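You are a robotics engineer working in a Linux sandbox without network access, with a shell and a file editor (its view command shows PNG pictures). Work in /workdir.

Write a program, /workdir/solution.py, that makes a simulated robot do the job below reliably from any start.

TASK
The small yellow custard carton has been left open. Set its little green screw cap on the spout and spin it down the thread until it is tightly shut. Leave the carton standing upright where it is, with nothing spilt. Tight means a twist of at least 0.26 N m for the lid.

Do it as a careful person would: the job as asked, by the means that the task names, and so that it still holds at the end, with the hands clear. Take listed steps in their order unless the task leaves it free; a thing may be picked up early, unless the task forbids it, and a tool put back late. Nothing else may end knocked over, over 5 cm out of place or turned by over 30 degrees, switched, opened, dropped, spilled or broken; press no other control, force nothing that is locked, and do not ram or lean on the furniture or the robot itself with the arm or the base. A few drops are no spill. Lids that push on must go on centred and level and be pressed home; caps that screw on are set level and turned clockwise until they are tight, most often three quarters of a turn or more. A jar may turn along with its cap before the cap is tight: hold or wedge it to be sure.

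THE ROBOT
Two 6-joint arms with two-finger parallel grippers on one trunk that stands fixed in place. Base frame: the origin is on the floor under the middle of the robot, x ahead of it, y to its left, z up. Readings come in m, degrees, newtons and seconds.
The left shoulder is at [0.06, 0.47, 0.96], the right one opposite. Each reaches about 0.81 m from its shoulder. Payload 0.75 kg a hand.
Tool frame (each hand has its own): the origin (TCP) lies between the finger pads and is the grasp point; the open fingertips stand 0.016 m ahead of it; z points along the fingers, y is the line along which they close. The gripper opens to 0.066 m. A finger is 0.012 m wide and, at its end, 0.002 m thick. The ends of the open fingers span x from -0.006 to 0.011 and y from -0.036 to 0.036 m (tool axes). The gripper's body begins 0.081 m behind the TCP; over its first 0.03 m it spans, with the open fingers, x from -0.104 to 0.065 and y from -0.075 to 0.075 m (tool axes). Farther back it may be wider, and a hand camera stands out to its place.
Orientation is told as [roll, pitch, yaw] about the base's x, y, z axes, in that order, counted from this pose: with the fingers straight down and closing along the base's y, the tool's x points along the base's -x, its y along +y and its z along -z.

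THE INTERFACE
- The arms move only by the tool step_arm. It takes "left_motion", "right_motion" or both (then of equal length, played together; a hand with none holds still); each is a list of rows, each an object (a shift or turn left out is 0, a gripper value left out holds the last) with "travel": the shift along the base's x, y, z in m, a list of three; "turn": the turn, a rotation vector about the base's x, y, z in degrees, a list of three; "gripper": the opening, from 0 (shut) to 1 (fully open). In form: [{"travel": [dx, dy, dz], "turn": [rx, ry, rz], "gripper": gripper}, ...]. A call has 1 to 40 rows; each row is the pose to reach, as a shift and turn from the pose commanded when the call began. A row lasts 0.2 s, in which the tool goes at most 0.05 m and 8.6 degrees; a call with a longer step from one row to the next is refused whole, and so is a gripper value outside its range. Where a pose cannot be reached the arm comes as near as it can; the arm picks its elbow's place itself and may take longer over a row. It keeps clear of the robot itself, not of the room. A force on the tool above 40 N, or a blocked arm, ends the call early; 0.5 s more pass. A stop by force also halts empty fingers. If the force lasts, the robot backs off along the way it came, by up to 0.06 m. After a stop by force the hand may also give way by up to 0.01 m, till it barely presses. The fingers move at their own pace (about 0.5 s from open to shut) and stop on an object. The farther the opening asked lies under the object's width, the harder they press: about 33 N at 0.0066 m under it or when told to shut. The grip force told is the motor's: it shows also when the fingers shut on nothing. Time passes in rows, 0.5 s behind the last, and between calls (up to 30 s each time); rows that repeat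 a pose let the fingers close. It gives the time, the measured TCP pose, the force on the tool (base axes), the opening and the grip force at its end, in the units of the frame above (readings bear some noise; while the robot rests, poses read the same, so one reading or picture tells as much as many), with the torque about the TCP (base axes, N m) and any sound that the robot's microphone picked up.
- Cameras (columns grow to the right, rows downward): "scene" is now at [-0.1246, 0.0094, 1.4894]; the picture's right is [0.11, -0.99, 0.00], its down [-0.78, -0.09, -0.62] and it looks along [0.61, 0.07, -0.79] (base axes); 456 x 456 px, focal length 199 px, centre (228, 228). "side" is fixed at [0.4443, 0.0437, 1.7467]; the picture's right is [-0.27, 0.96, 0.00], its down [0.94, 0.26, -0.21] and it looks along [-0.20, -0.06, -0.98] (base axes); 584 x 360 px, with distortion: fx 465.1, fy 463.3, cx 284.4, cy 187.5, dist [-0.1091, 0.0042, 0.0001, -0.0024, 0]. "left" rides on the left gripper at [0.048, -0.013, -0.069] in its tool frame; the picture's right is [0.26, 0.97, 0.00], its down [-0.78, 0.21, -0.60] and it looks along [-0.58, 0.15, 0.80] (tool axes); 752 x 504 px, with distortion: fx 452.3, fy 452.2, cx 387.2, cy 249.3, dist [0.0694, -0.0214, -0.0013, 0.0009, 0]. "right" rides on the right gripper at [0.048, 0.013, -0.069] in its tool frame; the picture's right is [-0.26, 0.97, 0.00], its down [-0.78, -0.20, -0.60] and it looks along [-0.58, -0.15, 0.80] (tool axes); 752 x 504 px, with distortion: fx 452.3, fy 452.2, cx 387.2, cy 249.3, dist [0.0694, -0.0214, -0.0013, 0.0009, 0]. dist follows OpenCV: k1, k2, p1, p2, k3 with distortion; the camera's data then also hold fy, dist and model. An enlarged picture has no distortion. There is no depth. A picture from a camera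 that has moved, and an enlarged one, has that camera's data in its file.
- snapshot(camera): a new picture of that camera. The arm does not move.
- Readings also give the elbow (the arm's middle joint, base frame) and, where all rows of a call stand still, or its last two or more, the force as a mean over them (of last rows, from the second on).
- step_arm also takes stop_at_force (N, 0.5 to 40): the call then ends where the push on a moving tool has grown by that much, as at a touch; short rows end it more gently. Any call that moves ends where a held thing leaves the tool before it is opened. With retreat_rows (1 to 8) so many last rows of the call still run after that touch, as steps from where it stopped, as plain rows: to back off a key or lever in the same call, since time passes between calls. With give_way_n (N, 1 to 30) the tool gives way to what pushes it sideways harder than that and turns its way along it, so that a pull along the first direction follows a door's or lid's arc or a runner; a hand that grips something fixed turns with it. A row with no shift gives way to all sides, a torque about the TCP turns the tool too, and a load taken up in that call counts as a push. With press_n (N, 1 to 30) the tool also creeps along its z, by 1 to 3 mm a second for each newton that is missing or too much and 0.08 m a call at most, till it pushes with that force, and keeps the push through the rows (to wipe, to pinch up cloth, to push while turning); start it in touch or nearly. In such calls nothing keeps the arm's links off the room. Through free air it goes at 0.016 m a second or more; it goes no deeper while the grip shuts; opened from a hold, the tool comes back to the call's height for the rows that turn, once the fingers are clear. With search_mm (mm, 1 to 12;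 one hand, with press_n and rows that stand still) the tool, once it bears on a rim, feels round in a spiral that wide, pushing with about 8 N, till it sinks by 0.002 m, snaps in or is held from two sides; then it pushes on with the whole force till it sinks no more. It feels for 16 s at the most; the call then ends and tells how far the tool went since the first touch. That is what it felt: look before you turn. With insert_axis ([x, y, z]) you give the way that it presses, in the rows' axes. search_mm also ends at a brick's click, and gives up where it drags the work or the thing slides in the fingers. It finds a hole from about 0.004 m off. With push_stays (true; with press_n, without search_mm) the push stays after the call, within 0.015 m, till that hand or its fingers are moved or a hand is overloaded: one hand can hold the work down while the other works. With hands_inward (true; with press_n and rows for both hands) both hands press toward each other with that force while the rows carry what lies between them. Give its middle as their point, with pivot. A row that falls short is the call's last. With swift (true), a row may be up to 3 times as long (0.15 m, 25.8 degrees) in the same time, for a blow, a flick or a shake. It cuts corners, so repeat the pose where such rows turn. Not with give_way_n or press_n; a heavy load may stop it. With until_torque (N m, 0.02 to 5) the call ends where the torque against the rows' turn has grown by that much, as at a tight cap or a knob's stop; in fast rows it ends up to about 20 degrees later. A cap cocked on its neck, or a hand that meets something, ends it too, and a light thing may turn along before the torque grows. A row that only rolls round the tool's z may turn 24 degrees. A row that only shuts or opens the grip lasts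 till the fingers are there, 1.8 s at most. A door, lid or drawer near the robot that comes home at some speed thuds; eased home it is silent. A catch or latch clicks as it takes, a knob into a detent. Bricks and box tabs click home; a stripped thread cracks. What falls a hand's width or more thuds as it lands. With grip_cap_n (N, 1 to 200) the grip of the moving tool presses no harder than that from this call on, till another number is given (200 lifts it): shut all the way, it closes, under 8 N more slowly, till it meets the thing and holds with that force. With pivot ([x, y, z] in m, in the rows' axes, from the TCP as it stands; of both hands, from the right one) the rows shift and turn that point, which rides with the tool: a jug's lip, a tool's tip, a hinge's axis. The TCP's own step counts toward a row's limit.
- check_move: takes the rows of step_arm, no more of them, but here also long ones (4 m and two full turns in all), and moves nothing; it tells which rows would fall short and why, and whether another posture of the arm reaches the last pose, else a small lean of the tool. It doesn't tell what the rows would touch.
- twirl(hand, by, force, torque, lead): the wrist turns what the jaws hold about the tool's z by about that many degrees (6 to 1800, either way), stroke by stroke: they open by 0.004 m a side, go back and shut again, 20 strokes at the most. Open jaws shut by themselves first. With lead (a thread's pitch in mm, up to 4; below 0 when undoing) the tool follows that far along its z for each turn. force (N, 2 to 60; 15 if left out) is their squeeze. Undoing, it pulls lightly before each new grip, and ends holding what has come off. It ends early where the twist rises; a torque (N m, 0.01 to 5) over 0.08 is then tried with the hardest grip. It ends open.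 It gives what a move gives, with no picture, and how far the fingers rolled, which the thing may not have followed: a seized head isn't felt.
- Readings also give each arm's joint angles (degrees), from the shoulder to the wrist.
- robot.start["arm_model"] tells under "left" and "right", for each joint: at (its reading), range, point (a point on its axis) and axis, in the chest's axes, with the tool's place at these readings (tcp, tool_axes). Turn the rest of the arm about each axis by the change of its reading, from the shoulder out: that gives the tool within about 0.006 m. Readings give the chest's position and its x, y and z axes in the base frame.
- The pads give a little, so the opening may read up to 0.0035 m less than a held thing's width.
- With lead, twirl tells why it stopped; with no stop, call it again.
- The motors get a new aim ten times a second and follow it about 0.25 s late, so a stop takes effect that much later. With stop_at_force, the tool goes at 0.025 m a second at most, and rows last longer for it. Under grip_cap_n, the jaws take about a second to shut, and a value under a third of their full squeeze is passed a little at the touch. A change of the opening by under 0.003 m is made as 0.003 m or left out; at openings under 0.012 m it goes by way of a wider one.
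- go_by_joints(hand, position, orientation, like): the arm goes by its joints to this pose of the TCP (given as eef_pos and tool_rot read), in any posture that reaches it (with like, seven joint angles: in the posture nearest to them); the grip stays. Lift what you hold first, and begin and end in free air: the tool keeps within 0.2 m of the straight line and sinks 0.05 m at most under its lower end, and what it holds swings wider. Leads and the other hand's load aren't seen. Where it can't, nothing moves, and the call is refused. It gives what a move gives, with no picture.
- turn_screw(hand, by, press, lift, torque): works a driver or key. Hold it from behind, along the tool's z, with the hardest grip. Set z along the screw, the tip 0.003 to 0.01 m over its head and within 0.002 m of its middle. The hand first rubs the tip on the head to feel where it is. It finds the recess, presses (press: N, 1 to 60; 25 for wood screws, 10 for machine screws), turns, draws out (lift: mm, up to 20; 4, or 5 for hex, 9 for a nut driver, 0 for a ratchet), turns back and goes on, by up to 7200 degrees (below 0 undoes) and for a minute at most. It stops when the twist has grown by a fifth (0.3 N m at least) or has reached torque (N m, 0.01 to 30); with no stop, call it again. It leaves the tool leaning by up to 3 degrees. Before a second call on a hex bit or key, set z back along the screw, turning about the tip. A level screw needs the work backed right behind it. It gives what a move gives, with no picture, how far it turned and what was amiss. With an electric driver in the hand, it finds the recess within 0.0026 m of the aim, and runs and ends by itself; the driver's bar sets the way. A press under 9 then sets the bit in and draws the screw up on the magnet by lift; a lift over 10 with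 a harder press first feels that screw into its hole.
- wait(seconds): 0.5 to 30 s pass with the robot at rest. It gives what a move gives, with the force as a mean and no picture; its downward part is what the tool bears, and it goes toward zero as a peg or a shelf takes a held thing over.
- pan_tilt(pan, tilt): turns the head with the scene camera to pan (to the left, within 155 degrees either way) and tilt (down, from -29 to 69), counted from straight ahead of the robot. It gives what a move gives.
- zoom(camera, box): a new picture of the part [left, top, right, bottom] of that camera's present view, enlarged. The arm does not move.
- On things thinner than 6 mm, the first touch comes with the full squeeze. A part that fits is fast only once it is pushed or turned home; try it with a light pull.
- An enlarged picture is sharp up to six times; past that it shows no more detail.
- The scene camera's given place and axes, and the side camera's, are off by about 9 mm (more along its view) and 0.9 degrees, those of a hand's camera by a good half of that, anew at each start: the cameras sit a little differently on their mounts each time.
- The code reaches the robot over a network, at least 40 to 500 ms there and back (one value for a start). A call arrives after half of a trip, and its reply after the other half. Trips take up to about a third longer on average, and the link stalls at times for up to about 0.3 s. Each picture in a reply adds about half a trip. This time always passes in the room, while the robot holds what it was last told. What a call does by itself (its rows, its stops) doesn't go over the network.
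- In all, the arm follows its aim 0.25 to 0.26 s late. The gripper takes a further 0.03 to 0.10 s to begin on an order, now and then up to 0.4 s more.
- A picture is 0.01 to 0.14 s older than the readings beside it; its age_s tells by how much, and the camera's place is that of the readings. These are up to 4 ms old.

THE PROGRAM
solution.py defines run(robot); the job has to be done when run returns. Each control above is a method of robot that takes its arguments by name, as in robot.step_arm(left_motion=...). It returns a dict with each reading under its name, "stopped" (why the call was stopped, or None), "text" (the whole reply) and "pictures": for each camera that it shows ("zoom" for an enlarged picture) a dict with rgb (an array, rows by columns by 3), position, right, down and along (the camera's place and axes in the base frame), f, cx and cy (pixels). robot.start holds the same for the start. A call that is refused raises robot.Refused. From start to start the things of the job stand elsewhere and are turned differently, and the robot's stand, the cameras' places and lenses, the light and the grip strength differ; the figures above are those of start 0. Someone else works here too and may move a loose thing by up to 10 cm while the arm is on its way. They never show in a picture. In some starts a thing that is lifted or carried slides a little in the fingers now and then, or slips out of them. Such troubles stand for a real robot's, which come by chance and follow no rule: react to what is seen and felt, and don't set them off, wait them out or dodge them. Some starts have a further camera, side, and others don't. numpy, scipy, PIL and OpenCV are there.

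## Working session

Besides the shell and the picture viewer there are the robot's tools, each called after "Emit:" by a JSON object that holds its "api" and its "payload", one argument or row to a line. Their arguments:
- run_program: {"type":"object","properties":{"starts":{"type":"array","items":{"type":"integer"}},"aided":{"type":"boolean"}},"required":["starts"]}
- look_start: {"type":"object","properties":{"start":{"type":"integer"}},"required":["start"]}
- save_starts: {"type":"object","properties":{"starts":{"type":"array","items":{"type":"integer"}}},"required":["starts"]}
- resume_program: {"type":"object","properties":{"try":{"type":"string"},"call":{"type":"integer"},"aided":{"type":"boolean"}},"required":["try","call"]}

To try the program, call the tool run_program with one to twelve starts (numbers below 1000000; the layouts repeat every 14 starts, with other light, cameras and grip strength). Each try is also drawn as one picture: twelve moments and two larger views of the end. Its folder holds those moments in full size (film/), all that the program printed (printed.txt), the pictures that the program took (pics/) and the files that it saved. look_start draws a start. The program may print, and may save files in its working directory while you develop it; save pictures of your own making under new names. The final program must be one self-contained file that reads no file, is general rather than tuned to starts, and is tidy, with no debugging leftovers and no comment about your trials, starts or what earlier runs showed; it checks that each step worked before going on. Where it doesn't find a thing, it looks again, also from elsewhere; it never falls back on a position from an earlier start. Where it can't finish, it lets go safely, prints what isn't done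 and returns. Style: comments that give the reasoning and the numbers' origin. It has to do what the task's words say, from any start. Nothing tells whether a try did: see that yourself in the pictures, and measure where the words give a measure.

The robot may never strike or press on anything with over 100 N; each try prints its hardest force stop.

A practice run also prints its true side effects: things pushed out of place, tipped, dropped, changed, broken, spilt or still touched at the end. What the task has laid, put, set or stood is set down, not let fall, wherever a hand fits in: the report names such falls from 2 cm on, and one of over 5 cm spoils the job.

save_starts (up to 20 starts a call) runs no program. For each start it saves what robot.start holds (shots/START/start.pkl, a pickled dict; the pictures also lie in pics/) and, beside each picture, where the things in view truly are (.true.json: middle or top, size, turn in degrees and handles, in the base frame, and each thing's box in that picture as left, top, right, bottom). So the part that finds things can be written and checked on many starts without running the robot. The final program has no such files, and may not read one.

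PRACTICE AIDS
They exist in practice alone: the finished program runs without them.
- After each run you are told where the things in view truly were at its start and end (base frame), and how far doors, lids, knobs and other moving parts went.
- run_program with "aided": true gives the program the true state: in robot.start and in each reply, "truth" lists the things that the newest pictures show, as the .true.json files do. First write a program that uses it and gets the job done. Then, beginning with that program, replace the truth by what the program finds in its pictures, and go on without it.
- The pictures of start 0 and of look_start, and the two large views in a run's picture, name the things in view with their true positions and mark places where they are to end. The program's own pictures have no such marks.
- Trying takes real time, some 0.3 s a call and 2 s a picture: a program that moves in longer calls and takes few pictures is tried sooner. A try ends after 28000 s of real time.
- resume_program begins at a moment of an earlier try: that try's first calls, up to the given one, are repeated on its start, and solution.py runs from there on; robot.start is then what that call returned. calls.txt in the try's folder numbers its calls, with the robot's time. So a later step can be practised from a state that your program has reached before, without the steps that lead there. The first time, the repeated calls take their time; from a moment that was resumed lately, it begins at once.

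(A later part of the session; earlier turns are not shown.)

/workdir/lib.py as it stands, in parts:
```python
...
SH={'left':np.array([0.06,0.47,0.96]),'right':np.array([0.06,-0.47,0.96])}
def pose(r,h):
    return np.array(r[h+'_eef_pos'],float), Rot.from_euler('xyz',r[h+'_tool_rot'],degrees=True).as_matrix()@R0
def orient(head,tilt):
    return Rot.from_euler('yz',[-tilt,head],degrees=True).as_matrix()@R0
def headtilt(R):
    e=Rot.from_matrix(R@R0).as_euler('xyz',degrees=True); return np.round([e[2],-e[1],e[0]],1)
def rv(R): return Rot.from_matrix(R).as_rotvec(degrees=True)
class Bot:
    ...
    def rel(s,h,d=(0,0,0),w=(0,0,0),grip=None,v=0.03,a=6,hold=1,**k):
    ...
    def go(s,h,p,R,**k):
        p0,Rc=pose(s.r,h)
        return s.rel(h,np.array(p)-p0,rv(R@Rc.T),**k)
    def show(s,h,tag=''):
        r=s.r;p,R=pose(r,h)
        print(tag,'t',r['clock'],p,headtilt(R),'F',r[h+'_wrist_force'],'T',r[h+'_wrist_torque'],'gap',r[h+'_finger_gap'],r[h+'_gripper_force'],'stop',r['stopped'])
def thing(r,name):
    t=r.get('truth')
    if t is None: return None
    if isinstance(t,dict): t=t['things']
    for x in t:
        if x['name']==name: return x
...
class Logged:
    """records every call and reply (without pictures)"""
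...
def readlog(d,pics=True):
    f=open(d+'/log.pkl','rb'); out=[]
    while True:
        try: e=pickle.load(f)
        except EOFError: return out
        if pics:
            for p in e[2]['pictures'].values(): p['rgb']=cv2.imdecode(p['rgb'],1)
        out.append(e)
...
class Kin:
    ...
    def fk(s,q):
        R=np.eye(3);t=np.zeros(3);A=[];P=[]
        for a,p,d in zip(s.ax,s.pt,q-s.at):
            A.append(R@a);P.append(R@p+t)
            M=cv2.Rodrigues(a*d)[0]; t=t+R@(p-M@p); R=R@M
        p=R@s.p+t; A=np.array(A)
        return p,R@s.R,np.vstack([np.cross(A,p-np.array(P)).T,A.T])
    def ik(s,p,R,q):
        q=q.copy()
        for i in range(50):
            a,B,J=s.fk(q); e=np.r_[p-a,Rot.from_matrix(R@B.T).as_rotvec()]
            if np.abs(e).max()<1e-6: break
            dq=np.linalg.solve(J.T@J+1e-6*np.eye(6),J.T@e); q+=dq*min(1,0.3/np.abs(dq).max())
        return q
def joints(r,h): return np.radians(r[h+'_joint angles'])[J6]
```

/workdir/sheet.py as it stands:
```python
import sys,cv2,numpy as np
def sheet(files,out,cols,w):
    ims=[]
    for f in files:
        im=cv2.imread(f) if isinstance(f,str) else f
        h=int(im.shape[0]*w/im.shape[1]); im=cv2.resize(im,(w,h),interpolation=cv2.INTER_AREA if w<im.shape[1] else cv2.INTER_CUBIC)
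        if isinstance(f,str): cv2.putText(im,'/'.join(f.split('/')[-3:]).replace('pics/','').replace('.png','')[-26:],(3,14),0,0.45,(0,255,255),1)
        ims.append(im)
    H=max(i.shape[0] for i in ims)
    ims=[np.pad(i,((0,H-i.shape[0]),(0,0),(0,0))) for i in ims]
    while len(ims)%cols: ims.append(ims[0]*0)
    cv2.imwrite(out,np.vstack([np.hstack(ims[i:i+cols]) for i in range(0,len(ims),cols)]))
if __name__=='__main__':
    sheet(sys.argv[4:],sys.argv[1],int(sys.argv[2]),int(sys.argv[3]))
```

```bash
cd /workdir; cat > an1.py <<'E'
from lib import *
import sys
np.set_printoptions(precision=2,suppress=True,linewidth=170)
try:
    import matplotlib; print('mpl')
except: print('no mpl')
for d in sys.argv[1:]:
    L=readlog(d,False); h='left'; K=Kin(L[0][2],h)
    cp,cR=pose(L[0][2],h); qc=joints(L[0][2],h); E=[];T=[];D=[];FE=[];Q=[]
    for n,k,r in L[1:]:
        if n!='step_arm' or 'left_motion' not in k: continue
        row=k['left_motion'][-1]; cp=cp+row['travel']; cR=Rot.from_rotvec(row['turn'],degrees=True).as_matrix()@cR
        q=joints(r,h); q0=qc; qc=K.ik(cp,cR,q); p,R,J=K.fk(q); pm,Rm=pose(r,h)
        FE.append(np.r_[(p-pm)*1000,rv(R@Rm.T)])
        W=np.r_[r[h+'_wrist_force'],r[h+'_wrist_torque']]
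        E.append(np.degrees(qc-K.ik(pm,Rm,q))); T.append(J.T@W); D.append(np.degrees(qc-q0));Q.append(np.degrees(q))
    E,T,D,FE=map(np.array,(E,T,D,FE))
    print(d,'fk err mean',FE.mean(0),'sd',FE.std(0))
    for j in range(6):
        A=np.c_[E[:,j],np.ones(len(E))]; co=np.linalg.lstsq(A,T[:,j],rcond=None)[0]
        pos=D[:,j]>3;neg=D[:,j]<-3
        print(j,'lag+ %.2f(%.2f) lag- %.2f(%.2f)'%(E[pos,j].mean(),E[pos,j].std(),E[neg,j].mean(),E[neg,j].std()),'tau+ %.2f(%.2f) tau- %.2f(%.2f)'%(T[pos,j].mean(),T[pos,j].std(),T[neg,j].mean(),T[neg,j].std()),'k/deg,b',co,'res %.3f'%(A@co-T[:,j]).std())
    for i in range(len(E)-14,len(E)): print(D[i].round(1),E[i],Q[i].round(0))
E
python3 an1.py runs/003_start0 runs/003_start4
```

```text
no mpl
runs/003_start0 fk err mean [-0.12  0.04 -0.15 -0.01  0.01  0.01] sd [0.24 0.21 0.35 0.05 0.06 0.05]
0 lag+ 0.57(0.20) lag- 0.37(0.13) tau+ -0.64(1.01) tau- 0.74(0.63) k/deg,b [-1.96  0.98] res 0.918
1 lag+ 0.48(0.46) lag- -1.59(0.39) tau+ 1.64(0.71) tau- 0.10(0.48) k/deg,b [0.56 1.09] res 1.277
2 lag+ 0.24(0.64) lag- -0.63(0.66) tau+ -4.87(0.64) tau- 4.91(0.94) k/deg,b [-3.42 -0.62] res 3.708
3 lag+ -1.06(0.45) lag- -1.30(0.59) tau+ 0.01(0.22) tau- 0.04(0.29) k/deg,b [0.03 0.05] res 0.237
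4 lag+ -0.01(0.90) lag- -0.73(0.96) tau+ 2.79(1.63) tau- -3.13(1.12) k/deg,b [0.92 0.21] res 2.875
5 lag+ 1.21(0.46) lag- 0.74(0.52) tau+ 0.01(0.02) tau- -0.00(0.03) k/deg,b [-0.  0.] res 0.032
[-0.   0.2  3.5  0.  -3.7 -0. ] [ 0.74 -1.54  0.29 -1.82 -0.98  1.64] [45. 13. 84.  2. 51. -2.]
[  4.    1.   -1.4 -13.6   2.7  24.2] [ 0.67 -0.53 -0.69 -1.55  0.26  1.48] [ 49.  13.  83. -12.  52.  23.]
[  3.5   2.8  -4.  -10.2   7.2  20.6] [ 0.53  0.94 -1.16 -0.99  0.92  1.23] [ 53.  14.  80. -23.  59.  44.]
[ 2.6  4.5 -6.7 -6.2 10.  16.3] [ 0.15  1.15 -1.84 -0.03  1.29  0.09] [ 56.  18.  74. -30.  68.  61.]
[ -2.6  -4.5   6.7   6.2 -10.  -16.3] [-0.01 -1.37 -0.56 -0.24  0.4   0.15] [ 53.  16.  79. -24.  59.  45.]
[ -3.5  -2.8   4.   10.2  -7.2 -20.6] [ 0.04 -1.51 -0.12 -0.81 -0.21  0.6 ] [ 50.  14.  83. -13.  53.  24.]
[ -4.   -1.    1.4  13.6  -2.7 -24.2] [ 0.43 -1.65  0.14 -1.8  -0.7   1.29] [45. 13. 84.  2. 50. -1.]
[ -4.    1.   -1.4  13.6   2.7 -24.2] [ 0.47 -0.61 -0.02 -1.43 -1.09  1.06] [ 41.  13.  83.  15.  54. -25.]
[ -3.5   2.8  -4.   10.2   7.2 -20.6] [ 0.33  0.15 -0.22 -0.93 -0.87  0.38] [ 38.  15.  79.  25.  60. -45.]
[ -2.6   4.5  -6.7   6.2  10.  -16.3] [ 0.34 -0.55  1.07 -0.66 -2.15 -0.13] [ 35.  20.  71.  31.  72. -61.]
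[  2.6  -4.5   6.7  -6.2 -10.   16.3] [ 0.84 -2.28  1.06 -1.39 -2.26  0.9 ] [ 37.  17.  78.  25.  62. -46.]
[  3.5  -2.8   4.  -10.2  -7.2  20.6] [ 0.98 -1.87  0.45 -2.18 -1.44  1.82] [ 41.  14.  82.  16.  54. -26.]
[  4.   -1.    1.4 -13.6  -2.7  24.2] [ 0.64 -1.56 -0.08 -1.78 -0.28  1.54] [45. 13. 84.  2. 50. -2.]
[ 0.  -0.1 -9.4 -0.   9.5  0. ] [ 0.64 -1.53 -0.31 -1.69 -0.28  1.26] [45. 13. 75.  2. 60. -1.]
runs/003_start4 fk err mean [ 0.09 -0.06  0.01 -0.01 -0.01  0.01] sd [0.21 0.26 0.44 0.06 0.05 0.06]
0 lag+ 0.49(0.11) lag- 0.34(0.07) tau+ -0.74(1.20) tau- 0.81(0.59) k/deg,b [-2.68  1.14] res 1.008
1 lag+ 0.42(0.52) lag- -1.94(0.41) tau+ 1.73(1.42) tau- -0.43(0.97) k/deg,b [0.88 1.51] res 1.561
2 lag+ 0.17(0.53) lag- -0.74(0.80) tau+ -5.35(0.92) tau- 5.21(1.90) k/deg,b [-3.71 -0.7 ] res 4.135
3 lag+ -0.94(0.31) lag- -1.20(0.34) tau+ -0.08(0.24) tau- 0.07(0.27) k/deg,b [0.09 0.1 ] res 0.235
4 lag+ 0.03(0.83) lag- -0.57(0.77) tau+ 3.60(1.33) tau- -3.62(1.77) k/deg,b [1.32 0.26] res 3.537
5 lag+ 1.09(0.27) lag- 0.63(0.45) tau+ 0.00(0.02) tau- -0.00(0.03) k/deg,b [0. 0.] res 0.034
[-0.   0.   3.8  0.  -3.8 -0. ] [ 0.62 -1.7  -0.08 -1.52 -0.44  1.57] [42. 20. 74.  2. 53. -2.]
[  3.7   1.   -1.6 -12.9   2.7  23. ] [ 0.53 -0.56 -1.02 -1.29  0.64  1.36] [ 46.  20.  74. -12.  55.  22.]
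[ 3.3  3.1 -4.7 -9.9  7.2 19.7] [ 0.4   0.76 -1.3  -0.73  0.77  0.78] [ 50.  21.  70. -22.  62.  42.]
[ 2.5  5.  -8.  -6.3 10.4 15.6] [ 0.3   0.9  -1.48 -0.57  0.95  0.78] [ 52.  26.  62. -29.  72.  57.]
[ -2.5  -5.    8.    6.3 -10.4 -15.6] [ 0.15 -1.58 -0.56 -0.63  0.54  0.49] [ 50.  24.  69. -22.  62.  42.]
[ -3.3  -3.1   4.7   9.9  -7.2 -19.7] [ 0.24 -1.92  0.11 -1.13 -0.35  1.16] [ 46.  21.  73. -12.  56.  22.]
[ -3.7  -1.    1.6  12.9  -2.7 -23. ] [ 0.34 -1.91 -0.01 -1.34 -0.29  1.23] [42. 20. 74.  1. 53. -1.]
[ -3.7   1.   -1.5  12.9   2.7 -23. ] [ 0.39 -0.68 -0.45 -1.23 -0.57  0.69] [ 39.  20.  73.  14.  56. -24.]
[ -3.3   3.   -4.7   9.9   7.2 -19.7] [ 0.39 -0.14  0.05 -1.15 -1.14  0.51] [ 35.  22.  68.  24.  64. -43.]
[ -2.5   5.   -8.    6.3  10.4 -15.6] [ 0.18 -0.34  0.39 -0.44 -1.29 -0.36] [ 33.  27.  60.  30.  74. -58.]
[  2.5  -5.    8.   -6.3 -10.4  15.6] [ 0.64 -2.63  1.11 -1.24 -1.85  0.81] [ 35.  25.  67.  24.  64. -44.]
[ 3.3 -3.   4.7 -9.9 -7.2 19.7] [ 0.7  -2.13  0.38 -1.47 -1.04  1.43] [ 38.  21.  73.  14.  56. -24.]
[  3.7  -1.    1.5 -12.9  -2.7  23. ] [ 0.67 -1.91  0.11 -1.49 -0.61  1.5 ] [42. 20. 74.  1. 53. -2.]
[ -0.    0.5 -10.3  -0.    9.8  -0. ] [ 0.62 -1.31 -0.5  -1.31 -0.21  1.17] [42. 20. 65.  1. 63. -1.]
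```

```bash
cd /workdir; cat > an2.py <<'E'
from lib import *
import sys
np.set_printoptions(precision=2,suppress=True,linewidth=190)
for d in sys.argv[1:]:
    L=readlog(d,False); h='left'; K=Kin(L[0][2],h)
    cp,cR=pose(L[0][2],h); qc=joints(L[0][2],h); i=0
    for n,k,r in L[1:]:
        if n!='step_arm' or 'left_motion' not in k: continue
        row=k['left_motion'][-1]; cp=cp+row['travel']; cR=Rot.from_rotvec(row['turn'],degrees=True).as_matrix()@cR
        q=joints(r,h); q0=qc; qc=K.ik(cp,cR,q); p,R,J=K.fk(q); pm,Rm=pose(r,h)
        i+=1
        if i<32: print(len(k['left_motion']),np.degrees(qc-q0).round(1),np.degrees(qc-K.ik(pm,Rm,q)),(cp-pm)*1000,rv(cR@Rm.T),r[h+'_wrist_force'],r[h+'_wrist_torque'])
E
python3 an2.py runs/003_start0
```

```text
11 [-13.9  -1.2  17.8   0.  -52.  -59.7] [ 0.33 -0.35 -0.23 -1.14 -0.33  0.85] [ 0.8 -0.4  5.5] [-0.18 -1.1   0.39] [6.2, -8.7, 6.3] [0.41, 0.26, 0.01]
3 [-0.6  2.  -3.5  1.4  1.3 -2.1] [ 0.33  0.36 -0.33 -1.35 -0.59  1.12] [ 3.01 -1.71  0.04] [ 0.13 -0.87  0.67] [-13.6, 11.2, -7.0] [-0.28, -0.37, 0.09]
8 [ -1.3   6.1 -12.7   5.5  15.7 -11.5] [ 0.36  0.35 -0.25 -1.2  -0.56  0.64] [ 2.69 -1.62 -1.25] [ 0.38 -0.89  0.47] [-14.9, 12.8, -10.7] [-0.28, -0.37, 0.13]
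4 [ 0.1  0.3 -0.8 -0.1  1.3 -0.5] [ 0.45  0.18 -0.16 -1.35 -0.53  0.51] [ 1.94 -1.38 -0.47] [ 0.5  -1.08  0.3 ] [-14.0, 12.2, -8.7] [-0.24, -0.37, 0.1]
3 [ 0.5 -2.6  4.1 -1.  -2.3  3.4] [ 0.73 -2.04  0.53 -1.33 -0.97  1.05] [-3.59  0.42 16.25] [-1.02 -2.3   0.5 ] [17.2, -15.3, 8.0] [0.3, 0.38, -0.11]
3 [ 1.1  1.5 -1.8 -5.6  1.2 10.3] [ 0.68 -0.47 -0.47 -1.47 -0.18  0.91] [-0.53 -1.52  7.71] [-0.03 -1.55  0.34] [3.7, -3.5, 2.7] [0.23, 0.37, -0.06]
5 [ 0.8 -1.1  2.2 -2.3 -3.2  4.3] [ 0.73 -1.59 -0.2  -1.39 -0.2   1.19] [-3.09 -0.04 16.7 ] [-0.87 -2.02  0.48] [16.7, -15.5, 7.8] [0.29, 0.38, 0.01]
1 [ 1.6 -4.5  7.7 -3.3 -6.6  3.6] [ 0.93 -1.84  0.57 -1.97 -0.84  2.03] [-3.69  0.3  14.8 ] [-1.   -2.22  0.88] [13.7, -14.7, 5.9] [0.23, 0.34, -0.03]
5 [  7.6  -3.5  12.1 -32.7  -6.   50. ] [ 0.42 -0.88 -0.67 -0.86  1.19  1.14] [-1.67  1.88 12.38] [-0.76 -0.98  1.04] [10.8, -13.0, 1.6] [-0.35, -0.09, -0.29]
4 [-1.2 -1.1  0.9  4.2 -2.5 -8.2] [ 0.03 -1.1  -0.46 -0.49  0.3   0.63] [ 0.11  2.03 13.25] [-1.19 -1.08  0.55] [9.3, -15.3, 3.2] [0.37, 0.15, 0.24]
4 [-0.5  0.  -0.4  2.9 -0.4 -3.7] [ 0.1  -0.99 -0.83 -0.52  0.6   0.67] [ 0.23  1.31 14.46] [-1.16 -1.09  0.65] [7.4, -11.9, 1.6] [0.4, 0.15, 0.28]
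7 [ -4.7  -3.4   4.   13.8  -8.9 -23.5] [ 0.35 -1.33 -0.08 -1.49 -0.    1.25] [-1.05  1.82 13.49] [-0.8  -1.61  0.44] [10.7, -13.5, 2.7] [0.31, 0.21, 0.14]
1 [-0.   0.2 -0.7  1.8  0.4 -2.9] [ 0.46 -1.07 -0.54 -1.9  -0.05  1.72] [ 0.4   0.3  14.85] [-0.95 -1.9   0.66] [-1.5, -1.5, -8.6] [-0.25, -0.34, -0.1]
3 [-1.5  0.7 -1.4  4.9  1.  -7.6] [ 0.28 -0.34 -0.58 -1.61  0.1   1.54] [1.77 0.35 7.82] [-0.31 -1.15  0.8 ] [-5.9, 3.6, -6.8] [-0.3, -0.37, -0.01]
4 [  4.2   7.8 -15.1 -14.1  22.5  32.1] [ 0.38  1.02 -1.3  -0.83  0.95  0.75] [ 1.6  -2.7  -0.56] [ 0.54 -0.2   0.68] [-8.4, 13.4, -7.4] [-0.26, -0.11, -0.18]
2 [-0.1  1.  -0.8  3.4 -1.6 -4.5] [ 0.16  0.87 -1.16 -0.22  0.31  0.12] [ 2.11 -3.66 -0.24] [ 0.07 -0.16  0.07] [-6.7, 8.0, -2.3] [0.41, 0.23, 0.21]
4 [-0.8 -0.4  0.1  3.  -1.1 -5.3] [ 0.15  0.57 -0.92 -0.67  0.01  0.43] [ 2.92 -2.45  1.76] [-0.06 -0.66  0.26] [-7.7, 7.5, -4.0] [0.4, 0.24, 0.15]
2 [-0.6  2.8 -4.7  0.5  3.7  1.1] [ 0.13  0.95 -1.29 -0.74  1.03  0.95] [ 2.53 -0.68 -0.88] [0.49 0.01 1.06] [-11.1, 13.8, -8.7] [-0.25, -0.35, -0.16]
16 [ -6.9 -13.   25.2  27.2 -31.5 -47.1] [ 0.54 -1.53  0.33 -2.19 -1.12  2.16] [-0.81  1.39 13.13] [-0.88 -1.99  0.94] [11.9, -11.8, 3.4] [0.35, 0.3, -0.07]
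4 [-0.3  1.2 -2.2  2.9  1.2 -4.2] [ 0.49 -0.37 -0.66 -2.1  -0.25  1.89] [ 1.28 -0.79  7.85] [-0.09 -1.26  0.68] [-5.8, 2.4, -6.1] [-0.24, -0.38, 0.12]
4 [ 0.1  1.1 -2.4 -1.3  3.   1.8] [ 0.53  0.53 -0.57 -1.92 -0.44  1.92] [ 2.56 -2.58 -0.49] [ 0.33 -0.58  0.8 ] [-10.9, 10.0, -5.7] [-0.29, -0.25, 0.08]
2 [-0.4  0.2 -0.7  0.6  1.5 -1.3] [ 0.26  0.4  -0.47 -1.44 -0.38  0.92] [ 3.13 -1.12  0.05] [ 0.4  -0.79  0.41] [-11.3, 9.1, -6.0] [-0.23, -0.38, 0.12]
2 [ -2.7   3.1  -5.4   5.9   6.3 -10.5] [ 0.42  0.41 -0.35 -1.35 -0.82  1.02] [ 3.03 -2.27 -0.77] [ 0.27 -0.83  0.58] [-12.4, 9.1, -5.5] [-0.15, -0.31, 0.14]
3 [-0.6  5.6 -9.8  0.1 10.3 -3.4] [ 0.45  0.33 -0.57 -1.47 -0.48  0.86] [ 2.74 -1.84  0.37] [ 0.49 -1.01  0.47] [-13.0, 9.5, -7.8] [-0.16, -0.29, 0.18]
17 [ 15.4  -0.2  -0.3 -46.1   3.8  72.8] [ 0.47  0.93 -1.21 -1.07  0.98  0.97] [ 1.02 -2.64 -0.08] [ 0.49 -0.38  0.79] [-7.5, 13.7, -7.6] [-0.33, -0.11, -0.21]
1 [-1.2 -1.8  2.8  3.7 -4.5 -7. ] [ 0.22 -1.01  0.11 -0.96 -0.26  0.71] [-0.54  1.52 10.25] [-0.77 -1.31  0.26] [8.5, -13.9, 6.6] [0.34, 0.16, 0.22]
4 [-1.3 -1.2  1.4  4.8 -1.9 -8.3] [ 0.16 -1.46 -0.22 -0.9   0.03  0.69] [-0.75  2.7  15.94] [-1.14 -1.54  0.42] [7.0, -12.0, 2.0] [0.26, 0.11, 0.13]
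2 [ 0.3  0.6 -0.1 -1.6 -0.1  2.4] [ 0.43 -0.86 -0.48 -1.24  0.21  1.22] [-0.77  0.4  12.31] [-0.84 -1.39  0.62] [11.0, -12.1, 6.0] [0.33, 0.36, 0.13]
5 [ -2.1   6.1 -13.6  11.2  15.7 -10.7] [ 0.22  0.84 -1.02 -1.12  0.42  0.58] [ 3.2  -1.25 -0.97] [ 0.65 -0.57  0.54] [-13.2, 14.3, -9.6] [-0.3, -0.32, -0.04]
5 [  4.4  -8.1  16.  -12.8  -9.9  33. ] [ 0.3  -1.15 -0.68 -0.38  0.45  0.48] [-1.87  0.51 14.49] [-1.2  -1.05  0.28] [12.4, -15.5, 5.9] [0.32, 0.33, 0.17]
9 [ -2.7  16.7 -32.7  16.4  27.2 -27.6] [ 0.02  0.81 -1.09 -0.45  0.63 -0.23] [ 2.13 -0.57 -1.37] [ 0.58 -0.15 -0.05] [-15.0, 17.3, -11.5] [-0.27, -0.28, 0.03]
```

```bash
cd /workdir; cat > an3.py <<'E'
from lib import *
np.set_printoptions(precision=1,suppress=True,linewidth=190)
s=pickle.load(open('shots/0/start.pkl','rb'))
for h,pts in (('left',[((245,122),(557,198)),((243,166),(537,236))]),('right',[((259,211),(555,140)),((274,245),(555,182))])):
    pic=s['pictures'][h]; p,R=pose(s,h)
    Kc=np.array([[pic['f'],0,pic['cx']],[0,pic['fy'],pic['cy']],[0,0,1]]); C=R.T@np.array([pic['right'],pic['down'],pic['along']]).T
    print(h,R.T@(pic['position']-p)*1000); print(np.array2string(C,precision=4))
    for a,b in pts:
        u=cv2.undistortPoints(np.array([[a],[b]],float),Kc,pic['dist'])[:,0]; d=np.c_[u,[1,1]]@C.T
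        t=np.linalg.lstsq(np.c_[-d[0],d[1]],[0,.066,0],rcond=None)[0]
        o=R.T@(pic['position']-p)
        print((o+d[0]*t[0])*1000,(o+d[1]*t[1])*1000)
E
python3 an3.py
cat > solution.py <<'E'
import sys,os,time
sys.path.insert(0,'/workdir')
from lib import *
def run(robot):
    robot=Logged(robot)
    b=Bot(robot); h='left'
    c=np.array(thing(robot.start,'lid')['centre'])
    hd=np.degrees(np.arctan2(*(c-SH[h])[[1,0]]))
    b.go('right',(0.35,-0.3,1.1),orient(45,30))
    R=orient(hd,35)
    b.go(h,[c[0],c[1],1.15],R)
    for g in (1,0.7,0.4,0.0,1):
        b.rel(h,grip=g,hold=3); robot.snapshot(camera=h); b.show(h)
    R=orient(hd-25,35)
    b.go(h,[c[0]-.02,c[1]-0.0,1.15],R)
    for z in (1.02,0.97,0.94,0.925):
        b.go(h,[c[0]-.01,c[1]+.01,z],R); robot.snapshot(camera=h); b.show(h)
    robot.zoom(camera=h,box=[250,0,550,220])
    robot.zoom(camera='scene',box=[200,160,290,250])
    b.rel(h,(0,0,0.2))
E
```

```text
left [ 47.6 -13.2 -68.9]
[[ 0.257  -0.7749 -0.5773]
 [ 0.9664  0.2073  0.152 ]
 [ 0.002  -0.597   0.8022]]
[  8.7 -31.3  16.4] [ 8.9 34.7 16.5]
[ -0.8 -31.1  16.4] [-1.2 34.9 16.2]
right [ 48.3  12.8 -69.4]
[[-0.2547 -0.7752 -0.5781]
 [ 0.967  -0.2033 -0.1535]
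 [ 0.0015 -0.5981  0.8014]]
[  2.3 -29.8  19.3] [ 2.5 36.2 19.4]
[ -7.3 -30.3  19. ] [-7.2 35.7 19.1]
```

Emit:
{"api": "run_program", "payload": {
  "starts": [3],
  "aided": true
}}

```text
start 3: the program ran to its end; ended at 32 s after 24 calls; force stops 0; side effects: none; picture: runs/004_start3/film.png
truly, at the start (base frame, m): custard carton middle [0.453, 0.124, 0.956], turned -63.0 degrees; lid middle [0.41, -0.1, 0.895], turned 90.0 degrees; mug middle [0.61, 0.181, 1.294], turned -129.0 degrees; mug middle [0.609, 0.013, 1.294], turned -122.0 degrees; mug middle [0.613, 0.345, 1.294], turned -120.0 degrees; fruit bowl middle [0.55, 0.45, 0.932], turned 90.0 degrees; soup bowl middle [0.664, -0.157, 1.281], turned -89.0 degrees; apple middle [0.66, -0.05, 0.92], turned 140.0 degrees; apple middle [0.66, -0.15, 0.923], turned -170.0 degrees; apple middle [0.66, 0.05, 0.92], turned 90.0 degrees
truly, at the end (base frame, m): custard carton middle [0.453, 0.124, 0.956], turned -63.0 degrees; lid middle [0.41, -0.1, 0.895], turned 90.0 degrees; apple middle [0.66, -0.05, 0.92], turned 140.0 degrees; apple middle [0.66, -0.15, 0.923], turned -170.0 degrees; apple middle [0.66, 0.05, 0.92], turned 90.0 degrees; apple middle [0.66, -0.25, 0.92], turned -120.0 degrees; mug middle [0.609, 0.013, 1.294], turned -122.0 degrees; soup bowl middle [0.664, -0.157, 1.281], turned -89.0 degrees; soup bowl middle [0.668, -0.358, 1.281], turned -90.0 degrees; dresser top drawer middle [0.482, -0.342, 0.739], slid to 0.0 (shut 0.0, open 0.3); mug middle [0.729, 0.012, 1.294], turned -127.0 degrees; mug middle [0.61, 0.181, 1.294], turned -129.0 degrees
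truly, parts that move: dresser top drawer slides from 0 (shut) to 300 (open) mm: 0 at the start, 0 to 0 on the way, 0 at the end
 t 7.2 [0.3727 0.0013 1.1404] [-37.1  23.1  -4.8] F [-2.9, 6.8, -0.8] T [-0.24, -0.24, 0.05] gap 0.066 0.1 stop None
 t 9.7 [3.7200e-01 7.0000e-04 1.1398e+00] [-37.3  22.9  -4.9] F [-2.1, 2.8, 1.4] T [0.09, -0.03, 0.11] gap 0.046 0.0 stop None
 t 12.1 [3.7200e-01 4.0000e-04 1.1401e+00] [-37.3  23.   -5. ] F [-3.6, 6.8, -0.9] T [-0.17, -0.22, 0.04] gap 0.026 0.0 stop None
 t 14.6 [3.7160e-01 8.0000e-04 1.1397e+00] [-37.3  22.8  -4.9] F [-2.7, 5.4, -0.4] T [-0.35, -0.15, -0.07] gap 0.0 25.4 stop None
 t 17.9 [ 0.3724 -0.0014  1.1299] [-37.6  21.8  -4.6] F [-1.0, 2.2, -6.2] T [-0.22, -0.28, 0.04] gap 0.066 0.0 stop None
 t 22.3 [ 0.3976 -0.0841  1.0303] [-83.4  36.4  -0.8] F [7.7, -10.3, 7.8] T [0.36, 0.15, -0.11] gap 0.066 0.0 stop None
 t 24.6 [ 0.4011 -0.0886  0.9731] [-83.4  35.2  -0.2] F [7.3, -7.5, 5.9] T [0.21, 0.35, -0.09] gap 0.066 0.0 stop None
 t 26.6 [ 0.4003 -0.09    0.9429] [-83.4  35.1   0.2] F [3.9, -5.4, 7.2] T [0.36, 0.11, -0.12] gap 0.066 0.1 stop None
 t 28.4 [ 0.4003 -0.0899  0.9255] [-83.5  35.1   0.2] F [4.7, -4.7, 6.8] T [0.33, 0.14, -0.15] gap 0.066 0.1 stop None
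```

```bash
cd /workdir; ls runs/004_start3/pics | grep png | tr '\n' ' '; P=runs/004_start3/pics; python3 sheet.py v/a.png 3 520 $(ls $P/*.png | grep -v 000_ | sed -n '3,4p;6,7p;9,11p') runs/004_start3/film/$(ls runs/004_start3/film | sed -n 10p); ls runs/004_start3/film
```

```text
000_left.png 000_right.png 000_scene.png 000_side.png 005_left.png 007_left.png 010_left.png 012_left.png 015_left.png 018_left.png 021_left.png 023_left.png 025_left.png 026_zoom.png 027_zoom.png 00_0s.png
01_6s.png
02_6s.png
03_12s.png
04_12s.png
05_18s.png
06_18s.png
07_25s.png
08_25s.png
09_30s.png
10_30s.png
11_32s.png
```

View /workdir/v/a.png

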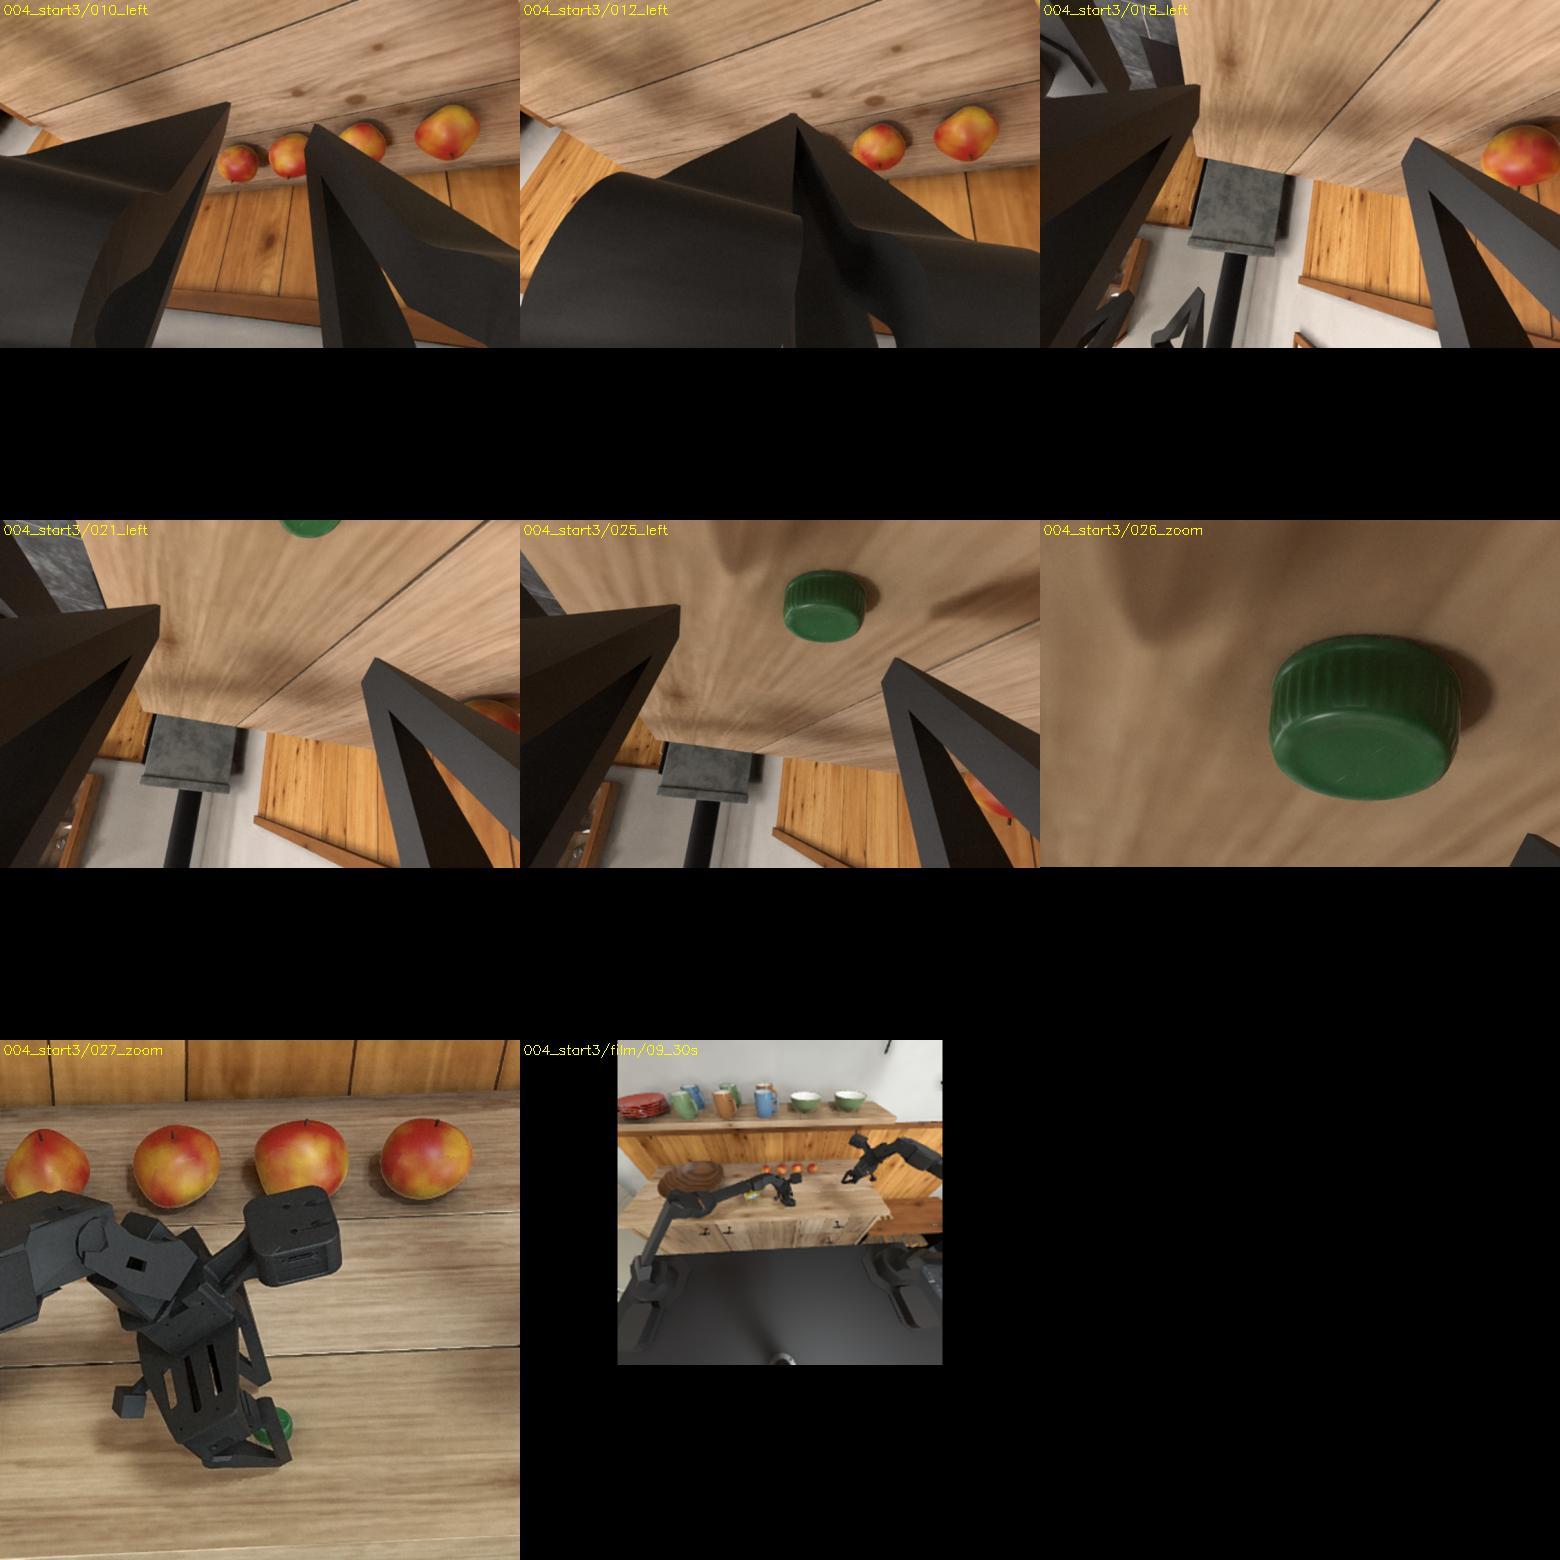

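```bash
cd /workdir; cat > vis.py <<'E'
import numpy as np, cv2
from scipy.optimize import least_squares
from scipy.ndimage import map_coordinates
UP=np.array([0,0,1.])
def unit(v): return np.asarray(v,float)/np.linalg.norm(v)
CAP=[[(0.0,0.0133),(0.0095,0.0133),(0.0106,0.0127),(0.011,0.0118)]]
SPOUT=[[(-0.0115,0.0175),(-0.0105,0.0175)],[(-0.0105,0.011),(0.0,0.011)]]
class View:
    def __init__(s,pic):
        s.f,s.c=float(pic['f']),np.array([pic['cx'],pic['cy']],float)
        rgb=np.asarray(pic['rgb'])
        if pic.get('dist') is not None:
            K=np.array([[s.f,0,s.c[0]],[0,pic.get('fy',s.f),s.c[1]],[0,0,1]]); N=K.copy(); N[1,1]=s.f
            rgb=cv2.undistort(rgb,K,np.array(pic['dist'],float),None,N)
        s.rgb=cv2.GaussianBlur(rgb.astype(np.float32),(0,0),0.8)
        s.o=np.array(pic['position'],float); s.A=np.array([pic['right'],pic['down'],pic['along']],float)
    def project(s,P):
        q=(np.asarray(P)-s.o)@s.A.T
        return s.c+s.f*q[...,:2]/np.maximum(q[...,2:],1e-3)
    def ray(s,uv): return np.r_[(np.asarray(uv)-s.c)/s.f,1]@s.A
    def at(s,uv):
        return np.stack([map_coordinates(s.rgb[...,k],[uv[...,1],uv[...,0]],order=1,mode='nearest') for k in range(3)],-1)
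def greenness(c): return (c[...,1]-np.maximum(c[...,0],c[...,2]))/(c[...,1]+15)
def yellowness(c): return (np.minimum(c[...,0],c[...,1])-c[...,2])/(np.maximum(c[...,0],c[...,1])+10)
def is_yellow(c): return (yellowness(c)>0.45)&(c[...,1]>0.72*c[...,0])&(c[...,0]>0.8*c[...,1])
ANG=np.linspace(0,2*np.pi,120,endpoint=False); DIRS=np.c_[np.cos(ANG),np.sin(ANG)]
def hull_dist(view,part,p,n,pts):
    a=unit(np.cross(n,[1,0,0.01])); ring=DIRS@np.array([a,np.cross(n,a)])
    uv=view.project(np.concatenate([p+z*n+r*ring for z,r in part]))
    return (pts@DIRS.T-(uv@DIRS.T).max(0)).max(1)
def shape_dist(view,shape,p,n,pts): return np.min([hull_dist(view,part,p,n,pts) for part in shape],0)
def edge_points(view,mask,w=4):
    cs=cv2.findContours(mask.astype(np.uint8),cv2.RETR_EXTERNAL,cv2.CHAIN_APPROX_NONE)[0]
    pts=np.concatenate([c[:,0] for c in cs]).astype(float); pts=pts[::max(1,len(pts)//300)]
    H,W=mask.shape; pts=pts[(pts.min(1)>w)&(pts[:,0]<W-1-w)&(pts[:,1]<H-1-w)]
    gy,gx=np.gradient(cv2.GaussianBlur(mask.astype(np.float32),(0,0),2))
    i=pts[:,1].astype(int),pts[:,0].astype(int); nrm=-np.c_[gx[i],gy[i]]; nrm/=np.linalg.norm(nrm,axis=1)[:,None]+1e-9
    t=np.arange(-w,w+.1,.5); prof=view.at(pts[:,None]+t[:,None]*nrm[:,None])
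    ins,out=prof[:,:2].mean(1),prof[:,-2:].mean(1); d=ins-out
    share=np.clip(np.einsum('ntk,nk->nt',prof-out[:,None],d)/((d*d).sum(1)[:,None]+1),0,1)
    return pts+nrm*(share.sum(1)*.5-w-.25)[:,None],ins,out
def fit(view,shape,pts,p,n=UP,lean=5.,scale=1.):
    a=unit(np.cross(n,[1,0,0.01])); b=np.cross(n,a)
    un=lambda x:(p+x[:3]*1e-3,unit(n+np.radians(x[3])*a+np.radians(x[4])*b))
    f=lambda x:np.r_[shape_dist(view,shape,*un(x),pts),x[3:]/lean*2]
    x=np.zeros(5)
    for loss,s in (('soft_l1',3.),('cauchy',scale)):
        x=least_squares(f,x,loss=loss,f_scale=s,max_nfev=30,diff_step=None,x_scale=1.).x
    r=f(x)[:-2]
    return (*un(x),r)
def draw(view,shape,p,n,pts,name=None,z=1):
    im=cv2.resize(np.clip(view.rgb[...,::-1],0,255).astype(np.uint8),None,fx=z,fy=z,interpolation=cv2.INTER_CUBIC)
    a=unit(np.cross(n,[1,0,0.01])); ring=DIRS@np.array([a,np.cross(n,a)])
    for part in shape:
        for h,r in part:
            for u in view.project(p+h*n+r*ring)[::2]: cv2.circle(im,tuple(np.round((u+.5)*z-.5).astype(int).tolist()),0,(255,0,255),-1)
    for u in pts: cv2.circle(im,tuple(np.round((u+.5)*z-.5).astype(int).tolist()),0,(255,255,0),-1)
    return im
def spout_points(view,guess):
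    c=view.rgb; grey=(yellowness(c)<0.27)&(c[...,0]<1.45*c[...,2]+10)
    u=view.project(guess); rad=0.03*view.f/((guess-view.o)@view.A[2])
    yy,xx=np.indices(grey.shape); grey&=np.hypot(xx-u[0],yy-u[1])<rad*1.3
    grey=cv2.morphologyEx((grey&(c.max(2)>70)).astype(np.uint8),cv2.MORPH_OPEN,np.ones((5,5)))
    k,lab,st,ce=cv2.connectedComponentsWithStats(grey)
    i=1+np.argmax(st[1:,4]*np.exp(-((ce[1:]-u)**2).sum(1)/rad**2))
    pts,ins,out=edge_points(view,lab==i)
    return pts[is_yellow(out)],ce[i]
E
cat > an4.py <<'E'
from lib import *
from vis import *
from sheet import sheet
np.set_printoptions(precision=1,suppress=True,linewidth=190)
ims=[];data=[]
for d in ('runs/003_start0','runs/003_start4'):
    L=readlog(d); c=np.array(thing(L[0][2],'custard carton')['centre']); c[2]=1.023
    for n,k,r in L:
        if n!='snapshot': continue
        v=View(r['pictures']['left']); pts,ce=spout_points(v,c)
        ray=v.ray(ce); g=v.o+ray*((c-v.o)@v.A[2])+[0,0,0.006]
        p,nn,res=fit(v,SPOUT,pts,g); data.append((v,pts,p,nn,d))
        print(headtilt(pose(r,'left')[1]),(p-c)*1000,np.degrees(nn[:2]),len(pts),'%.2f %.2f'%(np.median(abs(res)),np.mean(abs(res)<1.5)))
        u=v.project(p).astype(int); im=draw(v,SPOUT,p,nn,pts,z=2); x=max(0,u[0]*2-220); ims.append(im[:380,x:x+440])
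sheet(ims[::3],'v/a.png',3,440); pickle.dump(data,open('v/sp.pkl','wb'))
E
python3 an4.py
```

```text
Traceback (most recent call last):
  File "/workdir/an4.py", line 13, in <module>
    print(headtilt(pose(r,'left')[1]),(p-c)*1000,np.degrees(nn[:2]),len(pts),'%.2f %.2f'%(np.median(abs(res)),np.mean(abs(res)<1.5)))
                   ~~~~^^^^^^^^^^
  File "/workdir/lib.py", line 6, in pose
    return np.array(r[h+'_eef_pos'],float), Rot.from_euler('xyz',r[h+'_tool_rot'],degrees=True).as_matrix()@R0
                    ~^^^^^^^^^^^^^^
KeyError: 'left_eef_pos'
```

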